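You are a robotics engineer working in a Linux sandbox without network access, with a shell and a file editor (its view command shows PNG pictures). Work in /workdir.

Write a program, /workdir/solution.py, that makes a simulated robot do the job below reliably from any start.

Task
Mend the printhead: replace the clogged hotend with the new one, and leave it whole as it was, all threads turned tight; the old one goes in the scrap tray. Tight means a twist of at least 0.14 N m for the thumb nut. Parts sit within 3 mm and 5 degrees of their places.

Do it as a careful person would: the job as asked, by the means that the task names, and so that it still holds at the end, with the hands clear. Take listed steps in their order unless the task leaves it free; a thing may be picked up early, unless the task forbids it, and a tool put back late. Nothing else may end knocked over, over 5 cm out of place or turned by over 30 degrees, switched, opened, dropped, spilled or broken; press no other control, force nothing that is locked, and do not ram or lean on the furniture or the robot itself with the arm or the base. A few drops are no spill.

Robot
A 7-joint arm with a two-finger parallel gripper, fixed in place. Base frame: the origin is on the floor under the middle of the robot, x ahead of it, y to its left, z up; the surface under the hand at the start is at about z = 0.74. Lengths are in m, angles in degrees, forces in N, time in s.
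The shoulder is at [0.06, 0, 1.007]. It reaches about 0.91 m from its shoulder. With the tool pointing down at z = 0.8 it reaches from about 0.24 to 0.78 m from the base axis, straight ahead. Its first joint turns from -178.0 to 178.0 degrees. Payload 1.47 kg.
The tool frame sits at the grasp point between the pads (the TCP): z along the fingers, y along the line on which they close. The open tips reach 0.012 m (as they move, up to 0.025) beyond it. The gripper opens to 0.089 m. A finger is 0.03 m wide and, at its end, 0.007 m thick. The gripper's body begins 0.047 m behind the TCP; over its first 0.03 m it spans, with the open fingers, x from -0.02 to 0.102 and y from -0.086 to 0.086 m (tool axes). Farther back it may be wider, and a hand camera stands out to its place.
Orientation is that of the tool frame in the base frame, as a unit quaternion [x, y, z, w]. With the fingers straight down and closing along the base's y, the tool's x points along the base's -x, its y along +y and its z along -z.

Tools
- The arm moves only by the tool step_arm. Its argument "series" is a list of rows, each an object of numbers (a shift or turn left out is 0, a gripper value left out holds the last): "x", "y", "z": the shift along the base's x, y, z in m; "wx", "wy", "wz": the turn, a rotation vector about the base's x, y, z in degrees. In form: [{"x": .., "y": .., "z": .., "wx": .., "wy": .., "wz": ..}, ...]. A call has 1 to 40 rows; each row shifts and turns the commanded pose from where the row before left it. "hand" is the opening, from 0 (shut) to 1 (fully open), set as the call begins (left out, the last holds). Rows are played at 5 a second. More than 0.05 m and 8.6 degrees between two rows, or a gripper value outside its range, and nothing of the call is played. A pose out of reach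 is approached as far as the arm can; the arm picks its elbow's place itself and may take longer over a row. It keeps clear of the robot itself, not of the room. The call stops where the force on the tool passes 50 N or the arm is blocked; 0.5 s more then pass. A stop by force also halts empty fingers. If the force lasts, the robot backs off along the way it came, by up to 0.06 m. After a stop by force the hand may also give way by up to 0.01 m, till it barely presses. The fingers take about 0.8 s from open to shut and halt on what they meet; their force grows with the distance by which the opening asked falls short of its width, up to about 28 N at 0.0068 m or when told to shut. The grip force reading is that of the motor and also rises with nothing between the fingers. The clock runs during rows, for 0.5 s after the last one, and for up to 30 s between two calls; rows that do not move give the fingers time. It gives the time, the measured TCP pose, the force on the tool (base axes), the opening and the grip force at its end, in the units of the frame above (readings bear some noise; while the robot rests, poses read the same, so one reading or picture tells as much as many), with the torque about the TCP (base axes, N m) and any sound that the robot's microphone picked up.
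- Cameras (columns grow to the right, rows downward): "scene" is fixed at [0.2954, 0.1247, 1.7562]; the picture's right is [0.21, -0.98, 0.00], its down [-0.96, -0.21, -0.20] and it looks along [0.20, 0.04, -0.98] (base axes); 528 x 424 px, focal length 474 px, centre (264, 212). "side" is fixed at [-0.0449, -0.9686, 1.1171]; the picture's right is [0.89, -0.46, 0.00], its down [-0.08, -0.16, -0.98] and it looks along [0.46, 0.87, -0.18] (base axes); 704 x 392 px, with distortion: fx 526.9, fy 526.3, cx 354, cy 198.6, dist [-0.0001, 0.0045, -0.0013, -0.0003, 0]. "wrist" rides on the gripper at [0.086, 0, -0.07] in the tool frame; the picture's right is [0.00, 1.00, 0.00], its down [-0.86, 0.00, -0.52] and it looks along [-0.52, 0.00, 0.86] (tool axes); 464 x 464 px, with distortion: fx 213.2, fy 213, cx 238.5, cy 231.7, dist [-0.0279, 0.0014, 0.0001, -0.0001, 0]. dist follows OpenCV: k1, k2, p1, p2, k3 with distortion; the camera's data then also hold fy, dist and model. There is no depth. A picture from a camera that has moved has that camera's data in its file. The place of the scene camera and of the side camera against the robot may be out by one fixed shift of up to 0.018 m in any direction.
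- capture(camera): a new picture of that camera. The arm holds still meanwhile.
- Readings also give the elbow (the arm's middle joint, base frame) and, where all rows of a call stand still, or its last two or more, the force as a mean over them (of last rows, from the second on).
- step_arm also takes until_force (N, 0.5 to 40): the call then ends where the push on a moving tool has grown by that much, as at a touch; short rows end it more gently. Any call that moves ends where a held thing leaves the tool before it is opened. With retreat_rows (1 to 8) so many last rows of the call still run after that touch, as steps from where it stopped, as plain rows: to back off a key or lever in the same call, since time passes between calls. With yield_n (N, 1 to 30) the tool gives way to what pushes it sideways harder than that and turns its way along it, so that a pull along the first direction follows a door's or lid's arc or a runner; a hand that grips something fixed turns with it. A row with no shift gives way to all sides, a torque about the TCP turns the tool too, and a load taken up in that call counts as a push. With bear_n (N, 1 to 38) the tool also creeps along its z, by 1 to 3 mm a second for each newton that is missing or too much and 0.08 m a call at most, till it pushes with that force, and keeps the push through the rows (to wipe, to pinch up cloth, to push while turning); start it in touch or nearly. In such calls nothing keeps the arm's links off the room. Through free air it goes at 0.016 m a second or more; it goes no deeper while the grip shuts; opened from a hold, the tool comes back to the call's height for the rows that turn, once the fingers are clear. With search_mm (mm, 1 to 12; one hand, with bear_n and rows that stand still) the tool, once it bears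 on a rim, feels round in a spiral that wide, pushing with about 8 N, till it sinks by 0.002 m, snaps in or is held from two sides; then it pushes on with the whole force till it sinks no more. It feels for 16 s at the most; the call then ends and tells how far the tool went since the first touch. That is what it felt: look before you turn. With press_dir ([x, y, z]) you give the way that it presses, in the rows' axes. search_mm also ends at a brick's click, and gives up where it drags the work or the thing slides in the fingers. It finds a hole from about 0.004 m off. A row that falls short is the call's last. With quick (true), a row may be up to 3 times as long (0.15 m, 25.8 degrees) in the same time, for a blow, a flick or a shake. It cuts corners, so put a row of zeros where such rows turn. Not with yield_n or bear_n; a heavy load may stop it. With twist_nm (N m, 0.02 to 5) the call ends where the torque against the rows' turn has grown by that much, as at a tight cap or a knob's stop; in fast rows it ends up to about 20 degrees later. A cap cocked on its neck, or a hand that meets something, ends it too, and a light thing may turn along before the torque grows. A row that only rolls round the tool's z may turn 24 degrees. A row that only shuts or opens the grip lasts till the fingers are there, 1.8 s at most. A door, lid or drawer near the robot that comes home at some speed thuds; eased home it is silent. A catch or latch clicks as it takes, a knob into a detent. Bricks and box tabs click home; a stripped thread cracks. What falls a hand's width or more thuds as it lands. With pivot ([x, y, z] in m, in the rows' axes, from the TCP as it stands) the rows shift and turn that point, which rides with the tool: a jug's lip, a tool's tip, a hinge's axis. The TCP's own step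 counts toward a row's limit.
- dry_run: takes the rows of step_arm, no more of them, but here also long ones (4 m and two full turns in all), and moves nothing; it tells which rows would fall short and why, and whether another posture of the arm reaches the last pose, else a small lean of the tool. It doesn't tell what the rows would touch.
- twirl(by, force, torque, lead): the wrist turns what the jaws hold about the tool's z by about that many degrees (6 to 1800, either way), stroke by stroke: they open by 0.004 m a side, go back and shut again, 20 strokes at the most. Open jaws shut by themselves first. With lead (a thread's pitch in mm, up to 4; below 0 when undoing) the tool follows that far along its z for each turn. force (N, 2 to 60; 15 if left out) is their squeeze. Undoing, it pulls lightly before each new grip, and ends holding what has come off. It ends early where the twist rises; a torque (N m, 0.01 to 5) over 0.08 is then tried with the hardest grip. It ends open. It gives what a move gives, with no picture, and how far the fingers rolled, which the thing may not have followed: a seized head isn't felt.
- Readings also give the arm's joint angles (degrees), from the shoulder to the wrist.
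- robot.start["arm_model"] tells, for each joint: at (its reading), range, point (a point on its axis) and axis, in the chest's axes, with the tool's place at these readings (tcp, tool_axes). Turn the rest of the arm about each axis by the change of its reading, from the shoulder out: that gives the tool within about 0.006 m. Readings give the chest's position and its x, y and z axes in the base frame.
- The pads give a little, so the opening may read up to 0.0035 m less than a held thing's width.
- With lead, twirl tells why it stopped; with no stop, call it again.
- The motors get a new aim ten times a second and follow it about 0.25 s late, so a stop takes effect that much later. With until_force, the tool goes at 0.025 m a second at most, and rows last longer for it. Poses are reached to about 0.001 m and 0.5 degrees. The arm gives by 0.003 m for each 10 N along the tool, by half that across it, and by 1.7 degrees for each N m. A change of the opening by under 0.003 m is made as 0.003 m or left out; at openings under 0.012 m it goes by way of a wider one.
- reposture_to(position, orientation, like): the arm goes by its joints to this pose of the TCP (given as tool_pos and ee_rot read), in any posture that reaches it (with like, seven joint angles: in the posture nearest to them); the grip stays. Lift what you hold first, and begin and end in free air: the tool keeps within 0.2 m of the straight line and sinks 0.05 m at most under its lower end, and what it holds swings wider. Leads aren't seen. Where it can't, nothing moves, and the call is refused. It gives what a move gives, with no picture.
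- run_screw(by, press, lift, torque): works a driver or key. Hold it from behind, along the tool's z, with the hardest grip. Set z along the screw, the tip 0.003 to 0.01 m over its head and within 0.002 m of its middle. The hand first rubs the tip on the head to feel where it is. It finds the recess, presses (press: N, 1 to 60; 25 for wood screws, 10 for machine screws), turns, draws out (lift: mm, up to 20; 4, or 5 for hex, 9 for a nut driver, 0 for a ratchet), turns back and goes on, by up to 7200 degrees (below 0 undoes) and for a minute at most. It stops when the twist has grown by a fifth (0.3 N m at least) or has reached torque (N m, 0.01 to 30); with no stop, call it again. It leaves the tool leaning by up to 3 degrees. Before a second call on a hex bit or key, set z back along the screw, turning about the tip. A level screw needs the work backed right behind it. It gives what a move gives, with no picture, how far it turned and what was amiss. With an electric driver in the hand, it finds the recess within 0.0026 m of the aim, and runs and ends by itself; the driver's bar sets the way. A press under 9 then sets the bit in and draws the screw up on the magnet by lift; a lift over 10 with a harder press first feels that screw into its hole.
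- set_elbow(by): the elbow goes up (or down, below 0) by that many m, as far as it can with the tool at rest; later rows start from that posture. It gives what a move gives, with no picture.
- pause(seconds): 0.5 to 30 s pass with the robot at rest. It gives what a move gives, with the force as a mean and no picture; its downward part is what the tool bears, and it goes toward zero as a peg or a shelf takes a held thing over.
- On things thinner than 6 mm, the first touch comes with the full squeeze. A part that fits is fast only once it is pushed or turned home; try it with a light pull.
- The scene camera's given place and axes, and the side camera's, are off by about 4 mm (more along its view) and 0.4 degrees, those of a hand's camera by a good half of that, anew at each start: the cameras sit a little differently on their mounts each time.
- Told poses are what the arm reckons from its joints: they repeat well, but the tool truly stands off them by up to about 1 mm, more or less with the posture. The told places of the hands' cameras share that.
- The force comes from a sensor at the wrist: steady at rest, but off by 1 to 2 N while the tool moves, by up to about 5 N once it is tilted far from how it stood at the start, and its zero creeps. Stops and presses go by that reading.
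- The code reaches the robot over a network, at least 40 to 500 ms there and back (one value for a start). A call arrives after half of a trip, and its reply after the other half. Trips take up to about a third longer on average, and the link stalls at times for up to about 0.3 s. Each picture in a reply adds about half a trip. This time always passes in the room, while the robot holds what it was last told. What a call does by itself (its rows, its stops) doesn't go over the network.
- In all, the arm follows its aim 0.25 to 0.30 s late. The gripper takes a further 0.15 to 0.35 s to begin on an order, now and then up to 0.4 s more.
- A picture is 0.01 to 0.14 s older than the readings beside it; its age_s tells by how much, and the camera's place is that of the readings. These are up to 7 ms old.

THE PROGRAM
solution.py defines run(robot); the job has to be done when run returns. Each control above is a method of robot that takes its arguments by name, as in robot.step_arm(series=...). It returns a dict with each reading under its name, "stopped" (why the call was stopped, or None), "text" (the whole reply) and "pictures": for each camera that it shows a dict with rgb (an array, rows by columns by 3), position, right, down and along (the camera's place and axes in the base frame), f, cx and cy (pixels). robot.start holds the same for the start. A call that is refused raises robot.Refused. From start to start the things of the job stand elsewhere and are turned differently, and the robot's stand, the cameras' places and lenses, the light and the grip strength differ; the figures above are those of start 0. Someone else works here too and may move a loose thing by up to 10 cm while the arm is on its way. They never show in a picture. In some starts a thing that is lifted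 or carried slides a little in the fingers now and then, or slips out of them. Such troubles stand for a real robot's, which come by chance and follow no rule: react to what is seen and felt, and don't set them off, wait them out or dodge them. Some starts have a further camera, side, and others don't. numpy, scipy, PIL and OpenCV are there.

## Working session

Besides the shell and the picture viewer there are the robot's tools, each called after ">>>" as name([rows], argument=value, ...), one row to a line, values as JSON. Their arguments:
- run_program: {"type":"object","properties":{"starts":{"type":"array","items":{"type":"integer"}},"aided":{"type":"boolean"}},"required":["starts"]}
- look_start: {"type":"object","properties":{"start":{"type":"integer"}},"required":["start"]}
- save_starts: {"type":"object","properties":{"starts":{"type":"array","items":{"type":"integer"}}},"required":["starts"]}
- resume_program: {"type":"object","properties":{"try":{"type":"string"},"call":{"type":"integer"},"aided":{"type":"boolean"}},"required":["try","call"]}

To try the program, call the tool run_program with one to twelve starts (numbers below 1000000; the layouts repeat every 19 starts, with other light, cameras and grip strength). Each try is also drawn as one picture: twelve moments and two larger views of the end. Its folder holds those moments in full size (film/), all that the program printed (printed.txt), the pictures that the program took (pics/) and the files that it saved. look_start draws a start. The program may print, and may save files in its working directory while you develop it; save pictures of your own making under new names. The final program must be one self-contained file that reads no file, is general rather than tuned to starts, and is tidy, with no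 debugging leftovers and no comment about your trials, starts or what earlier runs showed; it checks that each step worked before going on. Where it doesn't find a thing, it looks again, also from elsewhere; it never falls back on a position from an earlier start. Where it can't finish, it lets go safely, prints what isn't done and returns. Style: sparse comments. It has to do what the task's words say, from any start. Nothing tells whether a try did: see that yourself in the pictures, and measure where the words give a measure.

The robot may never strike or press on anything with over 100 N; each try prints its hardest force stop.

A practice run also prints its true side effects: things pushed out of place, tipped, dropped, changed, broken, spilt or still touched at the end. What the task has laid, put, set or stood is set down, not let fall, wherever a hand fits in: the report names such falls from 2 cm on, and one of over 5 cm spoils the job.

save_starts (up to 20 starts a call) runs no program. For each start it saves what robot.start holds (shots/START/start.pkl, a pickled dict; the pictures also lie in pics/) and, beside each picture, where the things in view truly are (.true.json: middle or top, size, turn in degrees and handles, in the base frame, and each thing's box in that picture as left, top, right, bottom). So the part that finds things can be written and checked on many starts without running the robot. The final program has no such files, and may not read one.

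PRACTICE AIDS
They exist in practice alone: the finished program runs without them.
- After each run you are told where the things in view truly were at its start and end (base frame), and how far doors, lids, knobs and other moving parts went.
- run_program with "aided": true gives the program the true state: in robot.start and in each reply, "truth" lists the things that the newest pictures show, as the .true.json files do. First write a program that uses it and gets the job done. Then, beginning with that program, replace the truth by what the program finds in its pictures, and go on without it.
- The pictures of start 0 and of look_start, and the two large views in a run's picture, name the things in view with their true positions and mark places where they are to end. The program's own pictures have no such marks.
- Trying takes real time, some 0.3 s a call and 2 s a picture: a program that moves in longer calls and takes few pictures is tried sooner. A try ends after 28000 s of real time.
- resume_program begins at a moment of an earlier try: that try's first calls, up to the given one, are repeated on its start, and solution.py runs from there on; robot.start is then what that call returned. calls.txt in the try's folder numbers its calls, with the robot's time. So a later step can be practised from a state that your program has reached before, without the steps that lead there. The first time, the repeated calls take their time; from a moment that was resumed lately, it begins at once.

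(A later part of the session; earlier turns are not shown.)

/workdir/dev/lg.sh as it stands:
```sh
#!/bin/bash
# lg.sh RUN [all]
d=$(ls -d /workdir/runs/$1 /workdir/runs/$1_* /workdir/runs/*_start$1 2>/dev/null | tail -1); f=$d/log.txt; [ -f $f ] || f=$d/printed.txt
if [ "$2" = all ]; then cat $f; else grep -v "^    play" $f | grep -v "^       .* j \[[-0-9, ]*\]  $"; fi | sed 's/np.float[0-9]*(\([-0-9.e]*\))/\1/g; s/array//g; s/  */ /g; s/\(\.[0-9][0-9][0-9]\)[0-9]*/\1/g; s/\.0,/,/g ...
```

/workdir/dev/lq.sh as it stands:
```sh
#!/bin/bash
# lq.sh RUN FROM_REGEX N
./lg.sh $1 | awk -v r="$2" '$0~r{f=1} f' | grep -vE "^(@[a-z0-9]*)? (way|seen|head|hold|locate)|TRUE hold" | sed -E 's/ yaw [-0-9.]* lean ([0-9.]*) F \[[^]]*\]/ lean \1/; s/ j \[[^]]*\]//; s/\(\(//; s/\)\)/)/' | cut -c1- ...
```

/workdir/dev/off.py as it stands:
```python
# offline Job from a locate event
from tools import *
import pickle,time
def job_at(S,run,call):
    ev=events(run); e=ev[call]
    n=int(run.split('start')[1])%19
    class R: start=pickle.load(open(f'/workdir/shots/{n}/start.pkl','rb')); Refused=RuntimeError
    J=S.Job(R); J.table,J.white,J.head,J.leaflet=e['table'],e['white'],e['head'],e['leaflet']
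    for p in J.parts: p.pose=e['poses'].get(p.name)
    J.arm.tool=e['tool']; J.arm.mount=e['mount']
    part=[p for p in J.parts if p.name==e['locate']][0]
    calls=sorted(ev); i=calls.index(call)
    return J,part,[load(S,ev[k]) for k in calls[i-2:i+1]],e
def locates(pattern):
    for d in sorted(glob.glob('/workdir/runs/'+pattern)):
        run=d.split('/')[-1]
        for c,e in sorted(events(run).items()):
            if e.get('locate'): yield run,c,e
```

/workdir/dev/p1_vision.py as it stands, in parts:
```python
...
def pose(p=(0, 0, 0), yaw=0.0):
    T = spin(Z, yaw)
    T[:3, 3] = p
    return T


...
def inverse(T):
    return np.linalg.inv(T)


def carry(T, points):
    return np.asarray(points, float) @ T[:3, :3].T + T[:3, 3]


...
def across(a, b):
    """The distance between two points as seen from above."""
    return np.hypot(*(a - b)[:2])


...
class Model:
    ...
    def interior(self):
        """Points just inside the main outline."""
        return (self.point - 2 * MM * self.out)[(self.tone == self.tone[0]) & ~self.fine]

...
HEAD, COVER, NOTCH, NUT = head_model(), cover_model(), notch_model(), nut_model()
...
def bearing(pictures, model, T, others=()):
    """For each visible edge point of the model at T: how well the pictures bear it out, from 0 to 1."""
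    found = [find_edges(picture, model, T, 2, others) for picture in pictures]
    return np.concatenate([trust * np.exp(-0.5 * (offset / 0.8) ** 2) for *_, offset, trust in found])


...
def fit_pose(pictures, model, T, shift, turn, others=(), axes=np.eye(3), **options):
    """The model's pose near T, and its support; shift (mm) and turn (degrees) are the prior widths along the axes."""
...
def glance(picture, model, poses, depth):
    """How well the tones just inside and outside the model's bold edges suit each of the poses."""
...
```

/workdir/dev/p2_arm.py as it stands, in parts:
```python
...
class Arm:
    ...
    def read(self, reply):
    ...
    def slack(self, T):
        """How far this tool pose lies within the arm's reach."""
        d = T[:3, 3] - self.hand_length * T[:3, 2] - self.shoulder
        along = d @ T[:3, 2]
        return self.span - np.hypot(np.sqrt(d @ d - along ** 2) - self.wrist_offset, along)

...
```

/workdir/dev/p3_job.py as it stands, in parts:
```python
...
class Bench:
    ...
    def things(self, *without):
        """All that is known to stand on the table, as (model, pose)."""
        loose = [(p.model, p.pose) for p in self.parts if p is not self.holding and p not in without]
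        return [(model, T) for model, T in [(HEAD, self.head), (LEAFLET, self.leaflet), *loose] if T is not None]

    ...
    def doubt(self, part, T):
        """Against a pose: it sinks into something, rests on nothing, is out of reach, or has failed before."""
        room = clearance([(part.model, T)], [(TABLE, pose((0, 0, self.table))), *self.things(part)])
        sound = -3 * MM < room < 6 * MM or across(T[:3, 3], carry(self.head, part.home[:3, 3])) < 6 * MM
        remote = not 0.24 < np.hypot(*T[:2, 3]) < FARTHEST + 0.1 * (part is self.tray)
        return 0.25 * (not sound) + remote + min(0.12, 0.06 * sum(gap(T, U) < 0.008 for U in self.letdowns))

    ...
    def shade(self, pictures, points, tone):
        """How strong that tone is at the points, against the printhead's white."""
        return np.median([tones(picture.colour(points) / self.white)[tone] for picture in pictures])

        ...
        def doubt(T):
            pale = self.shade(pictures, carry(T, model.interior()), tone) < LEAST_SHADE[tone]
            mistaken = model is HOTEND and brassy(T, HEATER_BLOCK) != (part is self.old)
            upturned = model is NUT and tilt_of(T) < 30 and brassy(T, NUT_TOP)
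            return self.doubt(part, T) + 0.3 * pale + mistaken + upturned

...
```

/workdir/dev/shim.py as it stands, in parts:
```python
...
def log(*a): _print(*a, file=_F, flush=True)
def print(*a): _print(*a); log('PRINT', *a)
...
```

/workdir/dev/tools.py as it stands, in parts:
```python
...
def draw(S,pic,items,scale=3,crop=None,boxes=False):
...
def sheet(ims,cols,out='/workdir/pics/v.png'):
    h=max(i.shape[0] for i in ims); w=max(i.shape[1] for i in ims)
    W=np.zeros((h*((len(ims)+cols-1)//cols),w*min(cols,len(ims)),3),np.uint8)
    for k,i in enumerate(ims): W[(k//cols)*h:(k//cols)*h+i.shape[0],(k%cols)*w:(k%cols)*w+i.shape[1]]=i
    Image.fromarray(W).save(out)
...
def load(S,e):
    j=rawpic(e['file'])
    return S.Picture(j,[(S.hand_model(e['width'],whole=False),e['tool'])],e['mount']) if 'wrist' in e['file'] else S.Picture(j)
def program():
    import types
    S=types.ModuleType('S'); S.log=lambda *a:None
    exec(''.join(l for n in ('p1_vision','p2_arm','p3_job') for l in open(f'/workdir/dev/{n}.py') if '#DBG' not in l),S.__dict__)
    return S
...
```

```bash
cd /workdir/dev && c() { sed 's/  */ /g; s/np.float64//g' | cut -c1-170; }; grep -B22 -m1 "fell short" ../runs/026_start0/log.txt | c; echo; grep -B8 -A14 -m1 "fell short" ../runs/026_start2/log.txt | c; echo;  grep -B12 "miss False 639.5" ../runs/026_start3/log.txt | c; python3 - <<'E'
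import pickle,numpy as np
s=pickle.load(open('/workdir/shots/0/start.pkl','rb')); m=s['arm_model']
for k,v in m.items(): print(k,np.round(v,4).tolist() if not isinstance(v,str) else v)
E
```

```text
 miss False 0.5 0.4
 play 1 {}
 1148.7 [590.2 126.7 855.9] yaw -179.5 lean 0.1 F [0.0, -0.3, -0.8] w 0.0461 j [16, 21, -3, 108, 1, 50, 12] 
 miss False 0.3 0.4
 play 32 {'until_force': 3}
 1155.6 [590.2 126.3 812.3] yaw -179.5 lean 0.0 F [-0.2, -0.6, -0.4] w 0.0461 j [16, 26, -2, 110, 1, 44, 12] stopped in row 31: the force on the tool changed by as much a
 miss True 4.4 0.1
 height 0.58 [ 0.16 -0.26]
 height 0.58 [ 0.16 -0.26]
 height 0.58 [ 0.16 -0.26]
 height 0.58 [ 0.16 -0.26]
 height 0.58 [ 0.16 -0.26]
 play 8 {'bear_n': 24}
 1157.8 [590.4 126. 810.5] yaw -179.7 lean 0.2 F [-11.26, -3.02, 19.82] w 0.0461 j [16, 26, -2, 110, 1, 44, 12] ['heard: snap']
 play 2 {}
 1158.9 [590.4 126. 810.5] yaw -179.7 lean 0.2 F [-7.1, -1.9, 12.6] w 0.0461 j [16, 26, -2, 110, 1, 44, 12] 
 miss False 6.0 0.0
 play 3 {'hand': 0.6752808988764045}
 1161.4 [590.4 126. 810.5] yaw -179.7 lean 0.2 F [-0.05, -0.34, -0.44] w 0.0601 j [16, 26, -2, 110, 1, 44, 12] 
 play 5 {}
 1163.0 [590.4 125.9 843.5] yaw -179.7 lean 0.2 F [-0.1, -0.5, -0.8] w 0.0601 j [16, 22, -2, 109, 1, 49, 12] 
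 miss False 7.0 0.0
PRINT Trying again: the arm fell short of a pose.

 picture wrist 28
 way [(145, (0.8), [669.0, -301.0, 739.0], 90, 0)]
 way [(143, (0.8), [669.0, -301.0, 739.0], -90, 0)]
 LOC scrap tray 0.8 [ 668.7 -301.3 749.6] 90 0 TRUE (array([1.3, 1.3, 1.4]), -90.0, 0)
STEP take_off ['cover']
 play 13 {}
 85.8 [ 697.1 -293.2 936.2] yaw -155.3 lean 0.4 F [0.1, 0.0, 0.0] w 0.0887 j [-18, 66, -33, 22, 30, 95, -55] 
 miss False 349.5 28.2
PRINT Trying again: the arm fell short of a pose.
 play 2 {}
 86.9 [ 697. -293.1 936.1] yaw -155.3 lean 0.4 F [-0.1, -0.02, -0.01] w 0.0887 j [-18, 66, -33, 22, 30, 95, -55] 
 play 12 {}
 88.2 [ 695.6 -292.2 941.6] yaw -155.2 lean 0.5 F [-0.2, -0.1, 0.0] w 0.0887 j [-18, 65, -33, 22, 30, 95, -55] 
 miss False 308.2 0.2
 91.5 [ 359.6 -138.1 941.2] yaw 155.4 lean 0.3 F [0.0, -0.3, -0.2] w 0.0887 j [-24, -26, -1, 146, 0, 60, 0] 
STEP take_off ['cover']
 play 7 {}
 93.7 [473.6 -25.3 960. ] yaw 176.4 lean 0.3 F [0.47, 0.36, 0.14] w 0.0887 j [-13, -10, 9, 129, 2, 61, -1] 
 miss False 0.7 0.3
 picture wrist 34
 plan cover 0.19 w 0.046 [ 0. -0. 20.5] twist -3 lean [ 0. -0.] (0.06, 0.0)
 play 10 {}
 96.8 [638.8 -26. 861.5] yaw -180.0 lean 0.3 F [0.13, -0.04, -0.3] w 0.0887 j [-10, 27, 9, 99, -5, 54, 1] 

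 1762.3 [640.1 403.9 829.8] yaw 118.4 lean 0.3 F [-0.74, -1.19, 0.04] w 0.0887 j [40, 61, -12, 47, 11, 73, 92] 
 miss False 0.9 0.3
 picture wrist 623
 play 10 {}
 1765.3 [557.9 480.7 829.5] yaw 68.2 lean 0.3 F [-0.62, -1.0, 0.1] w 0.0887 j [54, 57, -20, 56, 18, 70, 149] 
 miss False 0.6 0.3
 picture wrist 625
 way []
 way []
 LOC none ([0.64, 0.176, 0.792], -90.0, 0)
 play 24 {}
 1774.2 [556.7 479.5 966.7] yaw 68.4 lean 0.2 F [-0.4, -1.2, 0.3] w 0.0887 j [48, 60, -19, 26, 16, 95, 152] 
 miss False 639.5 56.6
at [51.56, -18.68, -37.82, 123.08, -11.88, 72.25, -161.12]
range [[-175.0, 175.0], [-116.0, 118.0], [-175.0, 175.0], [-3.0, 181.0], [-175.0, 175.0], [-95.0, 178.0], [-175.0, 175.0]]
point [[0.06, 0.0, 0.0], [0.06, 0.0, 0.0], [0.0017, -0.0735, 0.2776], [0.0513, -0.0627, 0.2909], [0.3869, 0.0353, 0.2586], [0.3869, 0.0353, 0.2586], [0.4588, 0.06, 0.1615]]
axis [[0.0, 0.0, 1.0], [-0.7832, 0.6218, 0.0], [-0.1991, -0.2508, 0.9473], [-0.2575, 0.9461, 0.1964], [0.9009, 0.3085, -0.3051], [-0.3239, 0.9461, 0.0004], [-0.0003, 0.0003, -1.0]]Traceback (most recent call last):
  File "<stdin>", line 3, in <module>
    return _wrapfunc(a, 'round', decimals=decimals, out=out)
    return _wrapit(obj, method, *args, **kwds)
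    result = getattr(arr, method)(*args, **kwds)
numpy._core._exceptions._UFuncOutputCastingError: Cannot cast ufunc 'multiply' output from dtype('float64') to dtype('bool') with casting rule 'same_kind'
```

```bash
cd /workdir/dev && for s in 0 1 5; do echo "=== $s"; ./lg.sh 026_start$s | grep -E "STEP|PRINT|INJECT|plan|release|LOC" | cut -c1-150 | awk '/INJECT/{f=1} f' | head -44; done
```

```text
=== 0
INJECT flip thumb nut
STEP <lambda> ['thumb nut']
 LOC thumb nut 0.87 [529.2 -8.5 746.4] -133 0 TRUE (([ 0.8, -0.5, 0.6]), 73, 0)
 plan thumb nut 41.34 w 0.019 [-5. 0. 20.8] twist -3 lean [0. 0.] (0.033, 0.0)
@wrist192 release 47.7 [515.4 -8.1 765.1] twist 0 lean 60 tilt 60
STEP <lambda> ['thumb nut']
 LOC thumb nut 0.87 [539.4 -6.1 746.5] 58 0 TRUE (([ 0.6, -0.9, 0.5]), 70, 0)
 plan thumb nut 41.53 w 0.019 [-5. -0. 20.8] twist -14 lean [0. 0.] (0.033, 0.0)
@wrist218 release 47.5 [514.4 -8.1 765.5] twist 0 lean 60 tilt 60
STEP <lambda> ['thumb nut']
 LOC thumb nut 0.94 [532.7 -12.7 748.8] -50 51 TRUE (([ 0.3, -0.3, 0.2]), 48, 50)
 plan thumb nut 34.9 w 0.019 [-3.5 0. 20.1] twist -32 lean [0. 3.] (0.033, 0.0)
@wrist244 release 40.5 [520.4 -8.2 768.6] twist 0 lean 40 tilt 90
STEP <lambda> ['thumb nut']
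 LOC thumb nut 0.92 [529.1 -3.4 749.9] 89 90 TRUE (([-0.1, -0.6, 0.1]), 89, 90)
 plan thumb nut 11.82 w 0.019 [-7. 0. 18.8] twist 1 lean [0. 0.] (0.033, 0.0)
@wrist270 release 17.5 [518. -8.2 765.9] twist 0 lean 60 tilt 150
STEP <lambda> ['thumb nut']
 LOC thumb nut 0.71 [522.5 -8.2 746.6] -64 180 TRUE (([ 0.5, -0.8, 0.4]), 165, 180)
INJECT flipped thumb nut
STEP put_on ['thumb nut']
 LOC thumb nut 0.74 [522.3 -8.2 746.7] 80 180 TRUE (([ 0.7, -0.8, 0.3]), 165, 180)
 plan thumb nut 43.15 w 0.019 [-0.6 0. 23.4] twist -6 lean [-16. -0.] (0.033, 0.0)
@wrist302 release 44.4 [510.5 -8.1 765.4] twist 0 lean 59 tilt 105
STEP put_on ['thumb nut']
 LOC thumb nut 0.86 [528.1 -8.2 749.7] 89 90 TRUE (([-0.1, -0.8, 0.3]), 88, 90)
 plan thumb nut 11.29 w 0.019 [-6.9 0. 21.8] twist 0 lean [-16. 0.] (0.033, 0.0)
@wrist328 release 14.7 [514.9 -8.1 765.4] twist 0 lean 59 tilt 15
STEP put_on ['thumb nut']
 LOC thumb nut 0.85 [527.5 -7.2 746.6] 116 0 TRUE (([ 0.5, -0.8, 0.4]), 11, 0)
 plan thumb nut 0.04 w 0.019 [ 0. -0. 20.8] twist 3 lean [-0. 0.] (0.033, 0.0)
STEP put_on ['cover']
 LOC cover 0.93 [394.5 127. 760.6] 111 0 TRUE (([ 0.5, -1. , 0.4]), -69, 0)
 plan cover 0.0 w 0.046 [-0. -0. 20.5] twist 0 lean [0. 0.] (0.06, 0.0)
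PRINT Trying again: the arm fell short of a pose.
STEP put_on ['cover']
 LOC cover 0.66 [589.7 126.7 790.1] -90 0 TRUE (([ 0.3, -0.7, 1.9]), -90, 0)
 LOC cover 0.33 [ 156.6 -215.1 779.1] 173 90 TRUE (([433.4, 341.1, 12.9]), -90, 0)
 LOC cover 0.35 [136.6 197.8 779.4] -3 90 TRUE (([453.4, -71.8, 12.6]), -90, 0)
 plan cover 0.65 w 0.046 [ 0. 0. 20.5] twist 13 lean [0. 0.] (0.06, 0.0)
PRINT Trying again: the arm fell short of a pose.
STEP put_on ['cover']
 LOC cover 0.7 [589.6 126.6 790.6] -90 0 TRUE (([ 0.4, -0.6, 1.4]), -90, 0)
 plan cover 0.89 w 0.046 [-0. 0. 20.5] twist 13 lean [0. 0.] (0.06, 0.0)
=== 1
INJECT flip thumb nut
STEP <lambda> ['thumb nut']
 LOC thumb nut 0.92 [ 529.9 -111.9 746.4] 132 0 TRUE (([1.1, 0.9, 0.6]), 72, 0)
 plan thumb nut 41.48 w 0.019 [-5. 0. 20.8] twist -11 lean [ 0. -0.] (0.033, 0.0)
@wrist206 release 48.1 [ 514.3 -110.4 764.6] twist -15 lean 60 tilt 60
STEP <lambda> ['thumb nut']
 LOC thumb nut 0.89 [ 530.7 -112.2 748.5] -172 45 TRUE (([1.3, 0.2, 0.5]), 81, 45)
 plan thumb nut 35.29 w 0.019 [-7.6 0. 20.2] twist -22 lean [ 0. -1.] (0.033, 0.0)
@wrist232 release 40.5 [ 520.8 -107.8 769. ] twist 0 lean 45 tilt 90
STEP <lambda> ['thumb nut']
 LOC thumb nut 0.83 [ 528.2 -112.3 750.3] 168 90 TRUE (([ 0.8, 0.3, -0.3]), 77, 90)
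 plan thumb nut 11.81 w 0.019 [-7. -0. 18.8] twist -1 lean [ 0. -0.] (0.033, 0.0)
@wrist258 release 17.8 [ 516.4 -110.3 765.6] twist -15 lean 60 tilt 150
STEP <lambda> ['thumb nut']
 LOC thumb nut 0.66 [ 522.2 -109.1 746.2] -110 180 TRUE (([0.8, 0.1, 0.8]), 142, 180)
 LOC thumb nut 0.43 [173.1 190.8 748.5] 90 90 TRUE None
 LOC none ([0.523, -0.109, 0.747], 142, 180)
INJECT flipped thumb nut
STEP put_on ['thumb nut']
 LOC thumb nut 0.68 [ 521.1 -108.8 746.4] 99 180 TRUE (([ 1.9, -0.2, 0.6]), 142, 180)
 LOC thumb nut 0.65 [ 521. -108.6 746.2] -159 180 TRUE (([ 2. , -0.4, 0.8]), 142, 180)
 LOC thumb nut 0.37 [173.1 204.9 749. ] 101 90 TRUE (([ 349.9, -313.9, -2. ]), 142, 180)
 plan thumb nut 43.18 w 0.019 [-0.6 0. 23.4] twist -8 lean [-16. -0.] (0.033, 0.0)
@wrist331 release 45.5 [ 509.6 -110.5 764.9] twist -16 lean 59 tilt 105
STEP put_on ['thumb nut']
PRINT Trying again: the arm fell short of a pose.
PRINT Trying again: the arm fell short of a pose.
STEP put_on ['thumb nut']
 LOC thumb nut 0.66 [ 525.1 -111.5 749.5] 97 90 TRUE (([1.9, 0.5, 0.5]), 95, 90)
 LOC none ([0.527, -0.111, 0.75], 95, 90)
 LOC none ([0.527, -0.111, 0.75], 95, 90)
 plan thumb nut 12.16 w 0.019 [-11. 0. 18.8] twist -20 lean [ 0. -0.] (0.033, 0.0)
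@wrist382 release 18.4 [ 521.5 -102.3 766.4] twist 31 lean 60 tilt 30
STEP put_on ['thumb nut']
 LOC thumb nut 0.85 [ 524.2 -104.3 746. ] 18 0 TRUE (([ 1.8, -0.7, 1. ]), 3, 0)
 plan thumb nut 0.43 w 0.019 [ 0. 0. 20.8] twist -16 lean [0. 0.] (0.033, 0.0)
STEP put_on ['cover']
 LOC cover 0.89 [393.7 24.7 760.1] 94 0 TRUE (([1.3, 0.3, 0.9]), -86, 0)
 plan cover 0.0 w 0.046 [ 0. -0. 20.5] twist 0 lean [0. 0.] (0.06, 0.0)
PRINT The printhead is mended.
=== 5
INJECT flip thumb nut
STEP <lambda> ['thumb nut']
 LOC thumb nut 0.86 [583. -60.4 747. ] 25 0 TRUE (([-1. , 1.4, 0. ]), 81, 0)
 plan thumb nut 41.52 w 0.019 [-5. 0. 20.8] twist 13 lean [ 0. -0.] (0.033, 0.0)
@wrist197 release 47.9 [566. -58.3 765.1] twist 0 lean 60 tilt 60
STEP <lambda> ['thumb nut']
 LOC thumb nut 0.89 [595. -60.7 746.7] -29 0 TRUE (([-1. , 1.7, 0.3]), 103, 0)
 plan thumb nut 41.66 w 0.019 [-5. 0. 20.8] twist -22 lean [ 0. -0.] (0.033, 0.0)
@wrist223 release 47.8 [565.2 -58.2 765.1] twist 0 lean 60 tilt 60
STEP <lambda> ['thumb nut']
 LOC thumb nut 0.87 [591.4 -62.7 746.9] -134 0 TRUE (([-0.4, 0.7, 0.1]), 71, 0)
 plan thumb nut 41.43 w 0.019 [-5. -0. 20.8] twist -8 lean [0. 0.] (0.033, 0.0)
@wrist246 release 47.7 [565.2 -58.2 765.1] twist 0 lean 60 tilt 60
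STEP <lambda> ['thumb nut']
 LOC thumb nut 0.9 [593.6 -62.2 746.8] 47 0 TRUE (([-0.6, 1.2, 0.2]), 64, 0)
 plan thumb nut 41.44 w 0.019 [-5. 0. 20.8] twist -9 lean [ 0. -0.] (0.033, 0.0)
@wrist272 release 47.8 [565. -58.2 765.1] twist 0 lean 60 tilt 60
STEP <lambda> ['thumb nut']
 LOC thumb nut 0.91 [583.5 -60.7 749.5] 102 44 TRUE (([-0.5, 0.7, -0.5]), 67, 45)
 plan thumb nut 35.15 w 0.019 [-3.6 0. 20.2] twist 3 lean [ 0. -4.] (0.033, 0.0)
@wrist298 release 41.3 [568.6 -58.6 767.9] twist 0 lean 46 tilt 90
STEP <lambda> ['thumb nut']
 LOC thumb nut 0.94 [598.3 -63.9 747. ] -54 0 TRUE (([-0.3, 0.9, -0. ]), 70, 0)
 plan thumb nut 41.33 w 0.019 [-5. -0. 20.8] twist 2 lean [-0. -0.] (0.033, 0.0)
@wrist324 release 47.7 [565. -58.2 765.1] twist 0 lean 60 tilt 60
STEP <lambda> ['thumb nut']
 LOC thumb nut 0.93 [592.2 -62.3 746.9] -9 0 TRUE (([-1.2, 1.3, 0.1]), 68, 0)
 plan thumb nut 42.0 w 0.019 [-5. 0. 20.8] twist -42 lean [-0. -0.] (0.033, 0.0)
@wrist350 release 48.0 [564.9 -58.2 765.1] twist 0 lean 60 tilt 60
STEP <lambda> ['thumb nut']
 LOC thumb nut 0.94 [594.1 -60.5 746.8] 179 0 TRUE (([-1.1, 0.5, 0.2]), 24, 0)
 plan thumb nut 41.95 w 0.019 [-5. 0. 20.8] twist 39 lean [0. 0.] (0.033, 0.0)
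@wrist376 release 47.9 [565.5 -58.3 765.1] twist 0 lean 60 tilt 60
STEP <lambda> ['thumb nut']
 LOC thumb nut 0.93 [593.2 -61.7 747.1] -9 0 TRUE (([-1.2, 0.7, -0.1]), 64, 0)
 plan thumb nut 42.0 w 0.019 [-5. 0. 20.8] twist -43 lean [ 0. -0.] (0.033, 0.0)
@wrist400 release 47.9 [565.3 -58.2 765.1] twist 0 lean 60 tilt 60
STEP <lambda> ['thumb nut']
 LOC thumb nut 0.88 [585.4 -62.6 749.4] -33 46 TRUE (([-1.4, 1.6, -0.4]), 22, 45)
 plan thumb nut 34.64 w 0.019 [-3.6 -0. 20.2] twist 3 lean [ 0. -1.] (0.033, 0.0)
@wrist426 release 41.1 [570.1 -58.8 768.1] twist 0 lean 44 tilt 90
STEP <lambda> ['thumb nut']
 LOC thumb nut 0.93 [581.4 -60.3 749.6] -5 90 TRUE (([-1.4, 1.3, 0.4]), 83, 90)
 plan thumb nut 11.8 w 0.019 [-7. 0. 18.8] twist 0 lean [ 0. -0.] (0.033, 0.0)
```

```bash
cd /workdir/dev && export OMP_NUM_THREADS=1 OPENBLAS_NUM_THREADS=1 && cat > t_sl.py <<'E'
from tools import *
import re
S=program()
seen=set()
for d in sorted(glob.glob('/workdir/runs/026_start*')):
    n=int(d.split('start')[1])%19
    class R: start=pickle.load(open(f'/workdir/shots/{n}/start.pkl','rb')); Refused=RuntimeError
    A=S.Arm(R); L=open(d+'/log.txt').read().split('\n'); ok=[]
    for a,b in zip(L,L[1:]):
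        m=re.match(r' +[\d.]+ \[([^\]]*)\] yaw ([-\d.]+) lean ([\d.]+).* j \[([^\]]*)\]',a); k=re.match(r' +miss False ([\d.]+) ([\d.]+)',b)
        if m and k:
            p=np.array(m[1].split(),float)/1e3; j=eval(m[4]); T=S.pose(p,float(m[2]))@S.DOWN
            if float(k[1])>15 or float(k[2])>6:
                key=tuple(np.round(p*20))
                if key not in seen: print(n,np.round(p*1e3),m[3],j,'slack',round(A.slack(T)*1e3,1),k[1],k[2])
                seen.add(key)
            elif float(m[3])<1: ok.append((round(A.slack(T)*1e3,1),j[3]))
    print(n,'ok',sorted(ok)[:5],A.span)
E
python3 t_sl.py; ./lq.sh 026_start7 "nut slipped" 400 | grep -E "STEP|PRINT|LOC|plan|release" | head -70
```

```text
0 ok [(np.float64(73.1), 78), (np.float64(78.6), 80), (np.float64(80.7), 81), (np.float64(88.7), 84), (np.float64(94.7), 86)] 0.6488124567033307
1 [ 472. -104.  829.] 0.3 (36, 85, -97, 110, -97, -95, 176) slack 292.9 24.9 93.0
1 [ 468. -106.  879.] 0.7 (36, 78, -100, 109, -104, -95, 176) slack 283.5 79.9 0.0
1 ok [(np.float64(45.8), 66), (np.float64(75.2), 78), (np.float64(78.9), 80), (np.float64(84.3), 83), (np.float64(87.2), 83)] 0.6487728998738304
2 [ 697. -293.  936.] 0.4 (-18, 66, -33, 22, 30, 95, -55) slack -0.8 349.5 28.2
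2 [419. 147. 830.] 0.3 (-33, 86, 98, 120, 98, -95, -175) slack 329.1 9.3 32.3
2 [415. 149. 879.] 0.6 (-33, 78, 102, 118, 105, -95, -175) slack 317.3 79.9 0.5
2 ok [(np.float64(8.8), 41), (np.float64(9.1), 41), (np.float64(9.6), 42), (np.float64(9.6), 42), (np.float64(10.0), 44)] 0.6488125684892212
3 [557. 480. 967.] 0.2 (48, 60, -19, 26, 16, 95, 152) slack 0.7 639.5 56.6
3 [756.  61. 949.] 0.4 (3, 64, 9, 21, -8, 95, -102) slack -2.1 322.2 58.5
3 [723. 229. 932.] 0.1 (15, 66, 21, 22, -19, 94, -144) slack 0.1 76.7 0.2
3 [637. 344. 829.] 0.3 (175, -82, -90, 63, -83, 93, 147) slack 48.8 40.7 12.4
3 [639. 404. 923.] 0.5 (38, 65, -17, 24, 15, 91, 93) slack -1.7 591.0 106.8
3 [638. 402. 930.] 0.5 (38, 66, -16, 21, 15, 93, 93) slack -1.3 309.5 0.1
3 [669. 314. 829.] 0.4 (175, -82, -91, 57, -83, 93, 147) slack 35.8 38.3 18.5
3 [643. 372. 967.] 0.3 (29, 63, 18, 21, -16, 97, -153) slack -0.2 559.2 3.6
3 ok [(np.float64(9.0), 41), (np.float64(9.4), 42), (np.float64(10.1), 41), (np.float64(10.8), 43), (np.float64(12.8), 46)] 0.6488866161393974
5 ok [(np.float64(11.1), 41), (np.float64(23.0), 53), (np.float64(24.0), 53), (np.float64(24.8), 54), (np.float64(25.1), 54)] 0.6488058293860084
7 [563. 351. 919.] 0.3 (175, -44, -122, 82, -38, 75, 175) slack 88.2 101.9 4.5
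7 [ 613. -360.  859.] 0.3 (-175, -76, 93, 66, 76, 93, 82) slack 56.8 61.5 3.3
7 [168.  75. 989.] 0.3 (27, -78, 4, 161, 4, 97, 94) slack 414.0 420.5 131.1
7 [162.  87. 989.] 0.3 (42, -77, -1, 161, -1, 96, 103) slack 412.9 433.5 135.5
7 [ 657. -379.  909.] 0.3 (-34, 63, 6, 29, -5, 88, 56) slack 0.3 275.1 75.3
7 [ 627. -411.  941.] 0.3 (-36, 63, 0, 24, 0, 92, 0) slack -1.1 298.8 24.8
7 [185.  76. 832.] 0.5 (80, -116, -64, 181, -63, 115, -56) slack 549.0 594.6 90.4
7 [184.  76. 904.] 0.4 (90, -103, -40, 171, -41, 110, -53) slack 489.0 265.2 0.2
7 [195.   2. 989.] 0.8 (-163, 78, 172, 161, -8, 97, -168) slack 412.4 445.5 60.3
7 [245. 299. 933.] 0.2 (-59, -116, 46, 134, 79, 139, 80) slack 323.3 103.6 0.2
7 [200. -38. 832.] 0.3 (32, -116, -64, 181, -63, 115, 74) slack 549.3 325.1 51.4
7 ok [(np.float64(7.7), 40), (np.float64(8.0), 41), (np.float64(9.1), 42), (np.float64(9.4), 38), (np.float64(10.0), 44)] 0.6488222714068879
PRINT Trying again: the thumb nut slipped out of the fingers.
STEP <lambda> ['thumb nut']
 LOC thumb nut 0.43 [534.8 211.7 751.1] -134 0 TRUE [ 0.2, -8.7, -0.1]), -131, 0)
 LOC thumb nut 0.45 [385.1 233.6 793.2] -135 95 TRUE None
 LOC thumb nut 0.51 [380.2 232.6 792.5] 30 89 TRUE None
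 LOC thumb nut 0.38 [173.8 183.4 749.7] -172 90 TRUE None
 LOC thumb nut 0.32 [175.9 200.6 749.8] 98 90 TRUE None
 LOC thumb nut 0.36 [ 366.2 -520.5 749.8] -32 90 TRUE None
 LOC none ([0.535, 0.203, 0.751], -131, 0)
 LOC thumb nut 0.43 [ 670.4 -474.8 748.6] -60 56 TRUE [-135.4, 677.8, 2.4]), -131, 0)
 LOC thumb nut 0.34 [173.7 188.6 749.6] 90 90 TRUE [361.3, 14.4, 1.4]), -131, 0)
 LOC thumb nut 0.38 [ 88.3 587.2 749.9] -112 90 TRUE [ 446.7, -384.2, 1.1]), -131, 0)
 LOC none ([0.535, 0.203, 0.751], -131, 0)
 LOC none ([0.535, 0.203, 0.751], -131, 0)
 LOC thumb nut 0.36 [145.8 374.7 755.9] -81 54 TRUE [ 389.2, -171.7, -4.9]), -131, 0)
 LOC none ([0.535, 0.203, 0.751], -131, 0)
 LOC none ([0.535, 0.203, 0.751], -131, 0)
 LOC thumb nut 0.4 [ 611.3 -542.1 749.7] 18 90 TRUE [-76.3, 745.1, 1.3]), -131, 0)
 LOC thumb nut 0.43 [ 492.9 -483.8 752.4] 104 90 TRUE [ 42.1, 686.8, -1.4]), -131, 0)
 LOC thumb nut 0.4 [ 530.6 -559.8 753.1] 0 88 TRUE [ 4.4, 762.8, -2.1]), -131, 0)
PRINT Trying again: the arm fell short of a pose.
STEP <lambda> ['thumb nut']
 LOC thumb nut 0.35 [432. 219.5 749.9] -151 90 TRUE [103. , -16.5, 1.1]), -131, 0)
 LOC thumb nut 0.6 [534.9 203.4 751.6] -141 0 TRUE [ 0.1, -0.4, -0.6]), -131, 0)
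 LOC thumb nut 0.54 [534.5 203.5 750.7] 26 0 TRUE [ 0.5, -0.5, 0.3]), -131, 0)
 LOC thumb nut 0.46 [600.2 287.2 788.8] -43 90 TRUE [-65.2, -84.2, -37.8]), -131, 0)
 LOC thumb nut 0.5 [588.5 292.7 789.7] -80 88 TRUE [-53.5, -89.7, -38.7]), -131, 0)
 LOC none None
 LOC thumb nut 0.52 [ 478.5 -477.9 750.4] 7 90 TRUE None
 LOC thumb nut 0.51 [ 493.4 -466. 754.4] 80 90 TRUE None
 LOC none None
 LOC none ([0.535, 0.203, 0.751], -131, 0)
 LOC none ([0.535, 0.203, 0.751], -131, 0)
 LOC thumb nut 0.33 [174. 209.3 749.7] 104 90 TRUE [361. , -6.3, 1.3]), -131, 0)
PRINT Trying again: the arm fell short of a pose.
STEP <lambda> ['thumb nut']
 LOC thumb nut 0.57 [535.5 211.7 755.4] -48 55 TRUE [-0.5, -8.7, -4.4]), -131, 0)
 LOC thumb nut 0.63 [538. 209.4 754.1] 36 90 TRUE [-3. , -6.4, -3.1]), -131, 0)
 LOC thumb nut 0.52 [731.9 68.2 778.6] -91 90 TRUE None
PRINT Trying again: there is no room to grip the thumb nut.
STEP <lambda> ['thumb nut']
 LOC thumb nut 0.54 [536.2 196.2 756.8] -166 50 TRUE [-1.2, 6.8, -5.8]), -131, 0)
 LOC thumb nut 0.34 [ 393.7 -464.9 752.7] -40 63 TRUE None
 LOC thumb nut 0.41 [ 369.3 -475.4 749.7] 164 90 TRUE [165.7, 678.4, 1.3]), -131, 0)
 LOC none ([0.535, 0.203, 0.751], -131, 0)
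 LOC thumb nut 0.46 [172.2 171.8 747.6] -90 79 TRUE [362.8, 31.2, 3.4]), -131, 0)
 LOC none ([0.535, 0.203, 0.751], -131, 0)
 LOC none ([0.535, 0.203, 0.751], -131, 0)
 LOC none ([0.535, 0.203, 0.751], -131, 0)
 LOC thumb nut 0.42 [ 584.4 -102.8 763.7] 74 105 TRUE [-49.4, 305.8, -12.7]), -131, 0)
 LOC thumb nut 0.3 [178.8 210.4 748.4] -173 90 TRUE [356.2, -7.4, 2.6]), -131, 0)
 LOC none ([0.535, 0.203, 0.751], -131, 0)
 LOC thumb nut 0.3 [142.8 693.5 749.6] -22 90 TRUE [ 392.2, -490.5, 1.4]), -131, 0)
 LOC none ([0.535, 0.203, 0.751], -131, 0)
 LOC none ([0.535, 0.203, 0.751], -131, 0)
 LOC none ([0.535, 0.203, 0.751], -131, 0)
PRINT Trying again: the arm fell short of a pose.
STEP <lambda> ['thumb nut']
 LOC thumb nut 0.47 [535.5 197.9 760.1] 102 68 TRUE [-0.5, 5.1, -9.1]), -131, 0)
 LOC thumb nut 0.41 [765.8 180.8 796.7] -105 88 TRUE None
 LOC thumb nut 0.5 [633.7 175.6 756.8] -107 0 TRUE [-98.7, 27.4, -5.8]), -131, 0)
 LOC thumb nut 0.44 [577.1 167.9 766.2] 173 0 TRUE [-42.1, 35.1, -15.2]), -131, 0)
 LOC thumb nut 0.33 [175.6 208.3 749.6] 171 90 TRUE [359.4, -5.3, 1.4]), -131, 0)
 LOC thumb nut 0.35 [108.4 226.4 748.3] 169 70 TRUE [426.6, -23.4, 2.7]), -131, 0)
 LOC thumb nut 0.32 [ 362. -481.9 755.3] 139 71 TRUE [173. , 684.9, -4.3]), -131, 0)
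 LOC none ([0.535, 0.203, 0.751], -131, 0)
 LOC none ([0.535, 0.203, 0.751], -131, 0)
 LOC none ([0.535, 0.203, 0.751], -131, 0)
 LOC none ([0.535, 0.203, 0.751], -131, 0)
 LOC thumb nut 0.34 [ 492.4 -494.6 749.9] -24 90 TRUE [ 42.6, 697.6, 1.1]), -131, 0)
```

```bash
cd /workdir/dev && export OMP_NUM_THREADS=1 OPENBLAS_NUM_THREADS=1 && cat > t_nut2.py <<'E'
from off import *
S=program()
true=np.array([.535,.203,.751]); ims=[]
for r,c,e in locates('026_start7'):
    if 'nut' in e['locate'] and S.across(e['guess'],true)<0.04:
        J,part,pics,e=job_at(S,r,c); o=J.things(part)
        T,_=S.fit_pose(pics,S.NUT,S.pose(true),(1,1,.5),(0,0,0),o)
        b=S.bearing(pics,S.NUT,T,o); su=[float(S.glance(p,S.NUT,T[None],2.5e-3)[0]) for p in pics]
        print(c,np.round(T[:3,3]*1e3,1),len(b),round(b.mean(),2),np.round(su,2),J.doubt(part,T),round(J.shade(pics,S.carry(T,S.NUT.interior()),'dark'),2), np.round((S.inverse(J.head)@T)[:3,3]*1e3))
        if len(ims)<9: ims+=[draw(S,p,[(S.NUT,T,o)],4,'auto') for p in pics]
sheet(ims,3)
E
python3 t_nut2.py
```

```text
431 [534.6 203.5 750.9] 173 0.61 [0.7  0.12 0.48] 0.0 1.17 [ 23. -55.  11.]
523 [534.9 203.6 751.1] 192 0.52 [0.72 0.43 0.7 ] 0.0 1.22 [ 23. -55.  11.]
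539 [534.5 203.6 751. ] 191 0.46 [0.23 0.25 0.67] 0.0 1.47 [ 23. -55.  11.]
665 [534.5 203.5 751.1] 209 0.36 [0.27 0.45 0.1 ] 0.0 1.41 [ 23. -55.  11.]
803 [534.6 203.6 750.9] 188 0.55 [0.68 0.81 0.17] 0.0 1.2 [ 23. -55.  11.]
809 [534.4 203.6 751.4] 221 0.47 [0.49 0.13 0.49] 0.0 1.41 [ 23. -56.  12.]
903 [534.5 203.9 751. ] 206 0.52 [0.47 0.64 0.06] 0.0 1.37 [ 23. -55.  11.]
1092 [534.6 203.8 750.7] 199 0.51 [0.31 0.48 0.71] 0.0 1.29 [ 23. -55.  11.]
1101 [534.6 203.8 751. ] 207 0.43 [0.07 0.76 0.17] 0.0 1.28 [ 23. -55.  11.]
1209 [534.6 203.8 751. ] 190 0.49 [0.29 0.56 0.15] 0.0 1.21 [ 23. -55.  11.]
1253 [534.6 203.7 751.1] 211 0.41 [0.08 0.53 0.31] 0.0 1.42 [ 23. -55.  11.]
1429 [534.4 203.6 751.2] 216 0.43 [0.32 0.21 0.31] 0.0 1.26 [ 23. -56.  11.]
1441 [534.5 203.9 750.7] 196 0.45 [0.73 0.49 0.16] 0.0 1.33 [ 23. -55.  11.]
1814 [534.7 203.6 751.2] 201 0.48 [0.27 0.63 0.25] 0.0 1.32 [ 23. -55.  11.]
1820 [534.5 203.4 751. ] 184 0.44 [0.08 0.12 0.8 ] 0.0 1.04 [ 24. -56.  11.]
```

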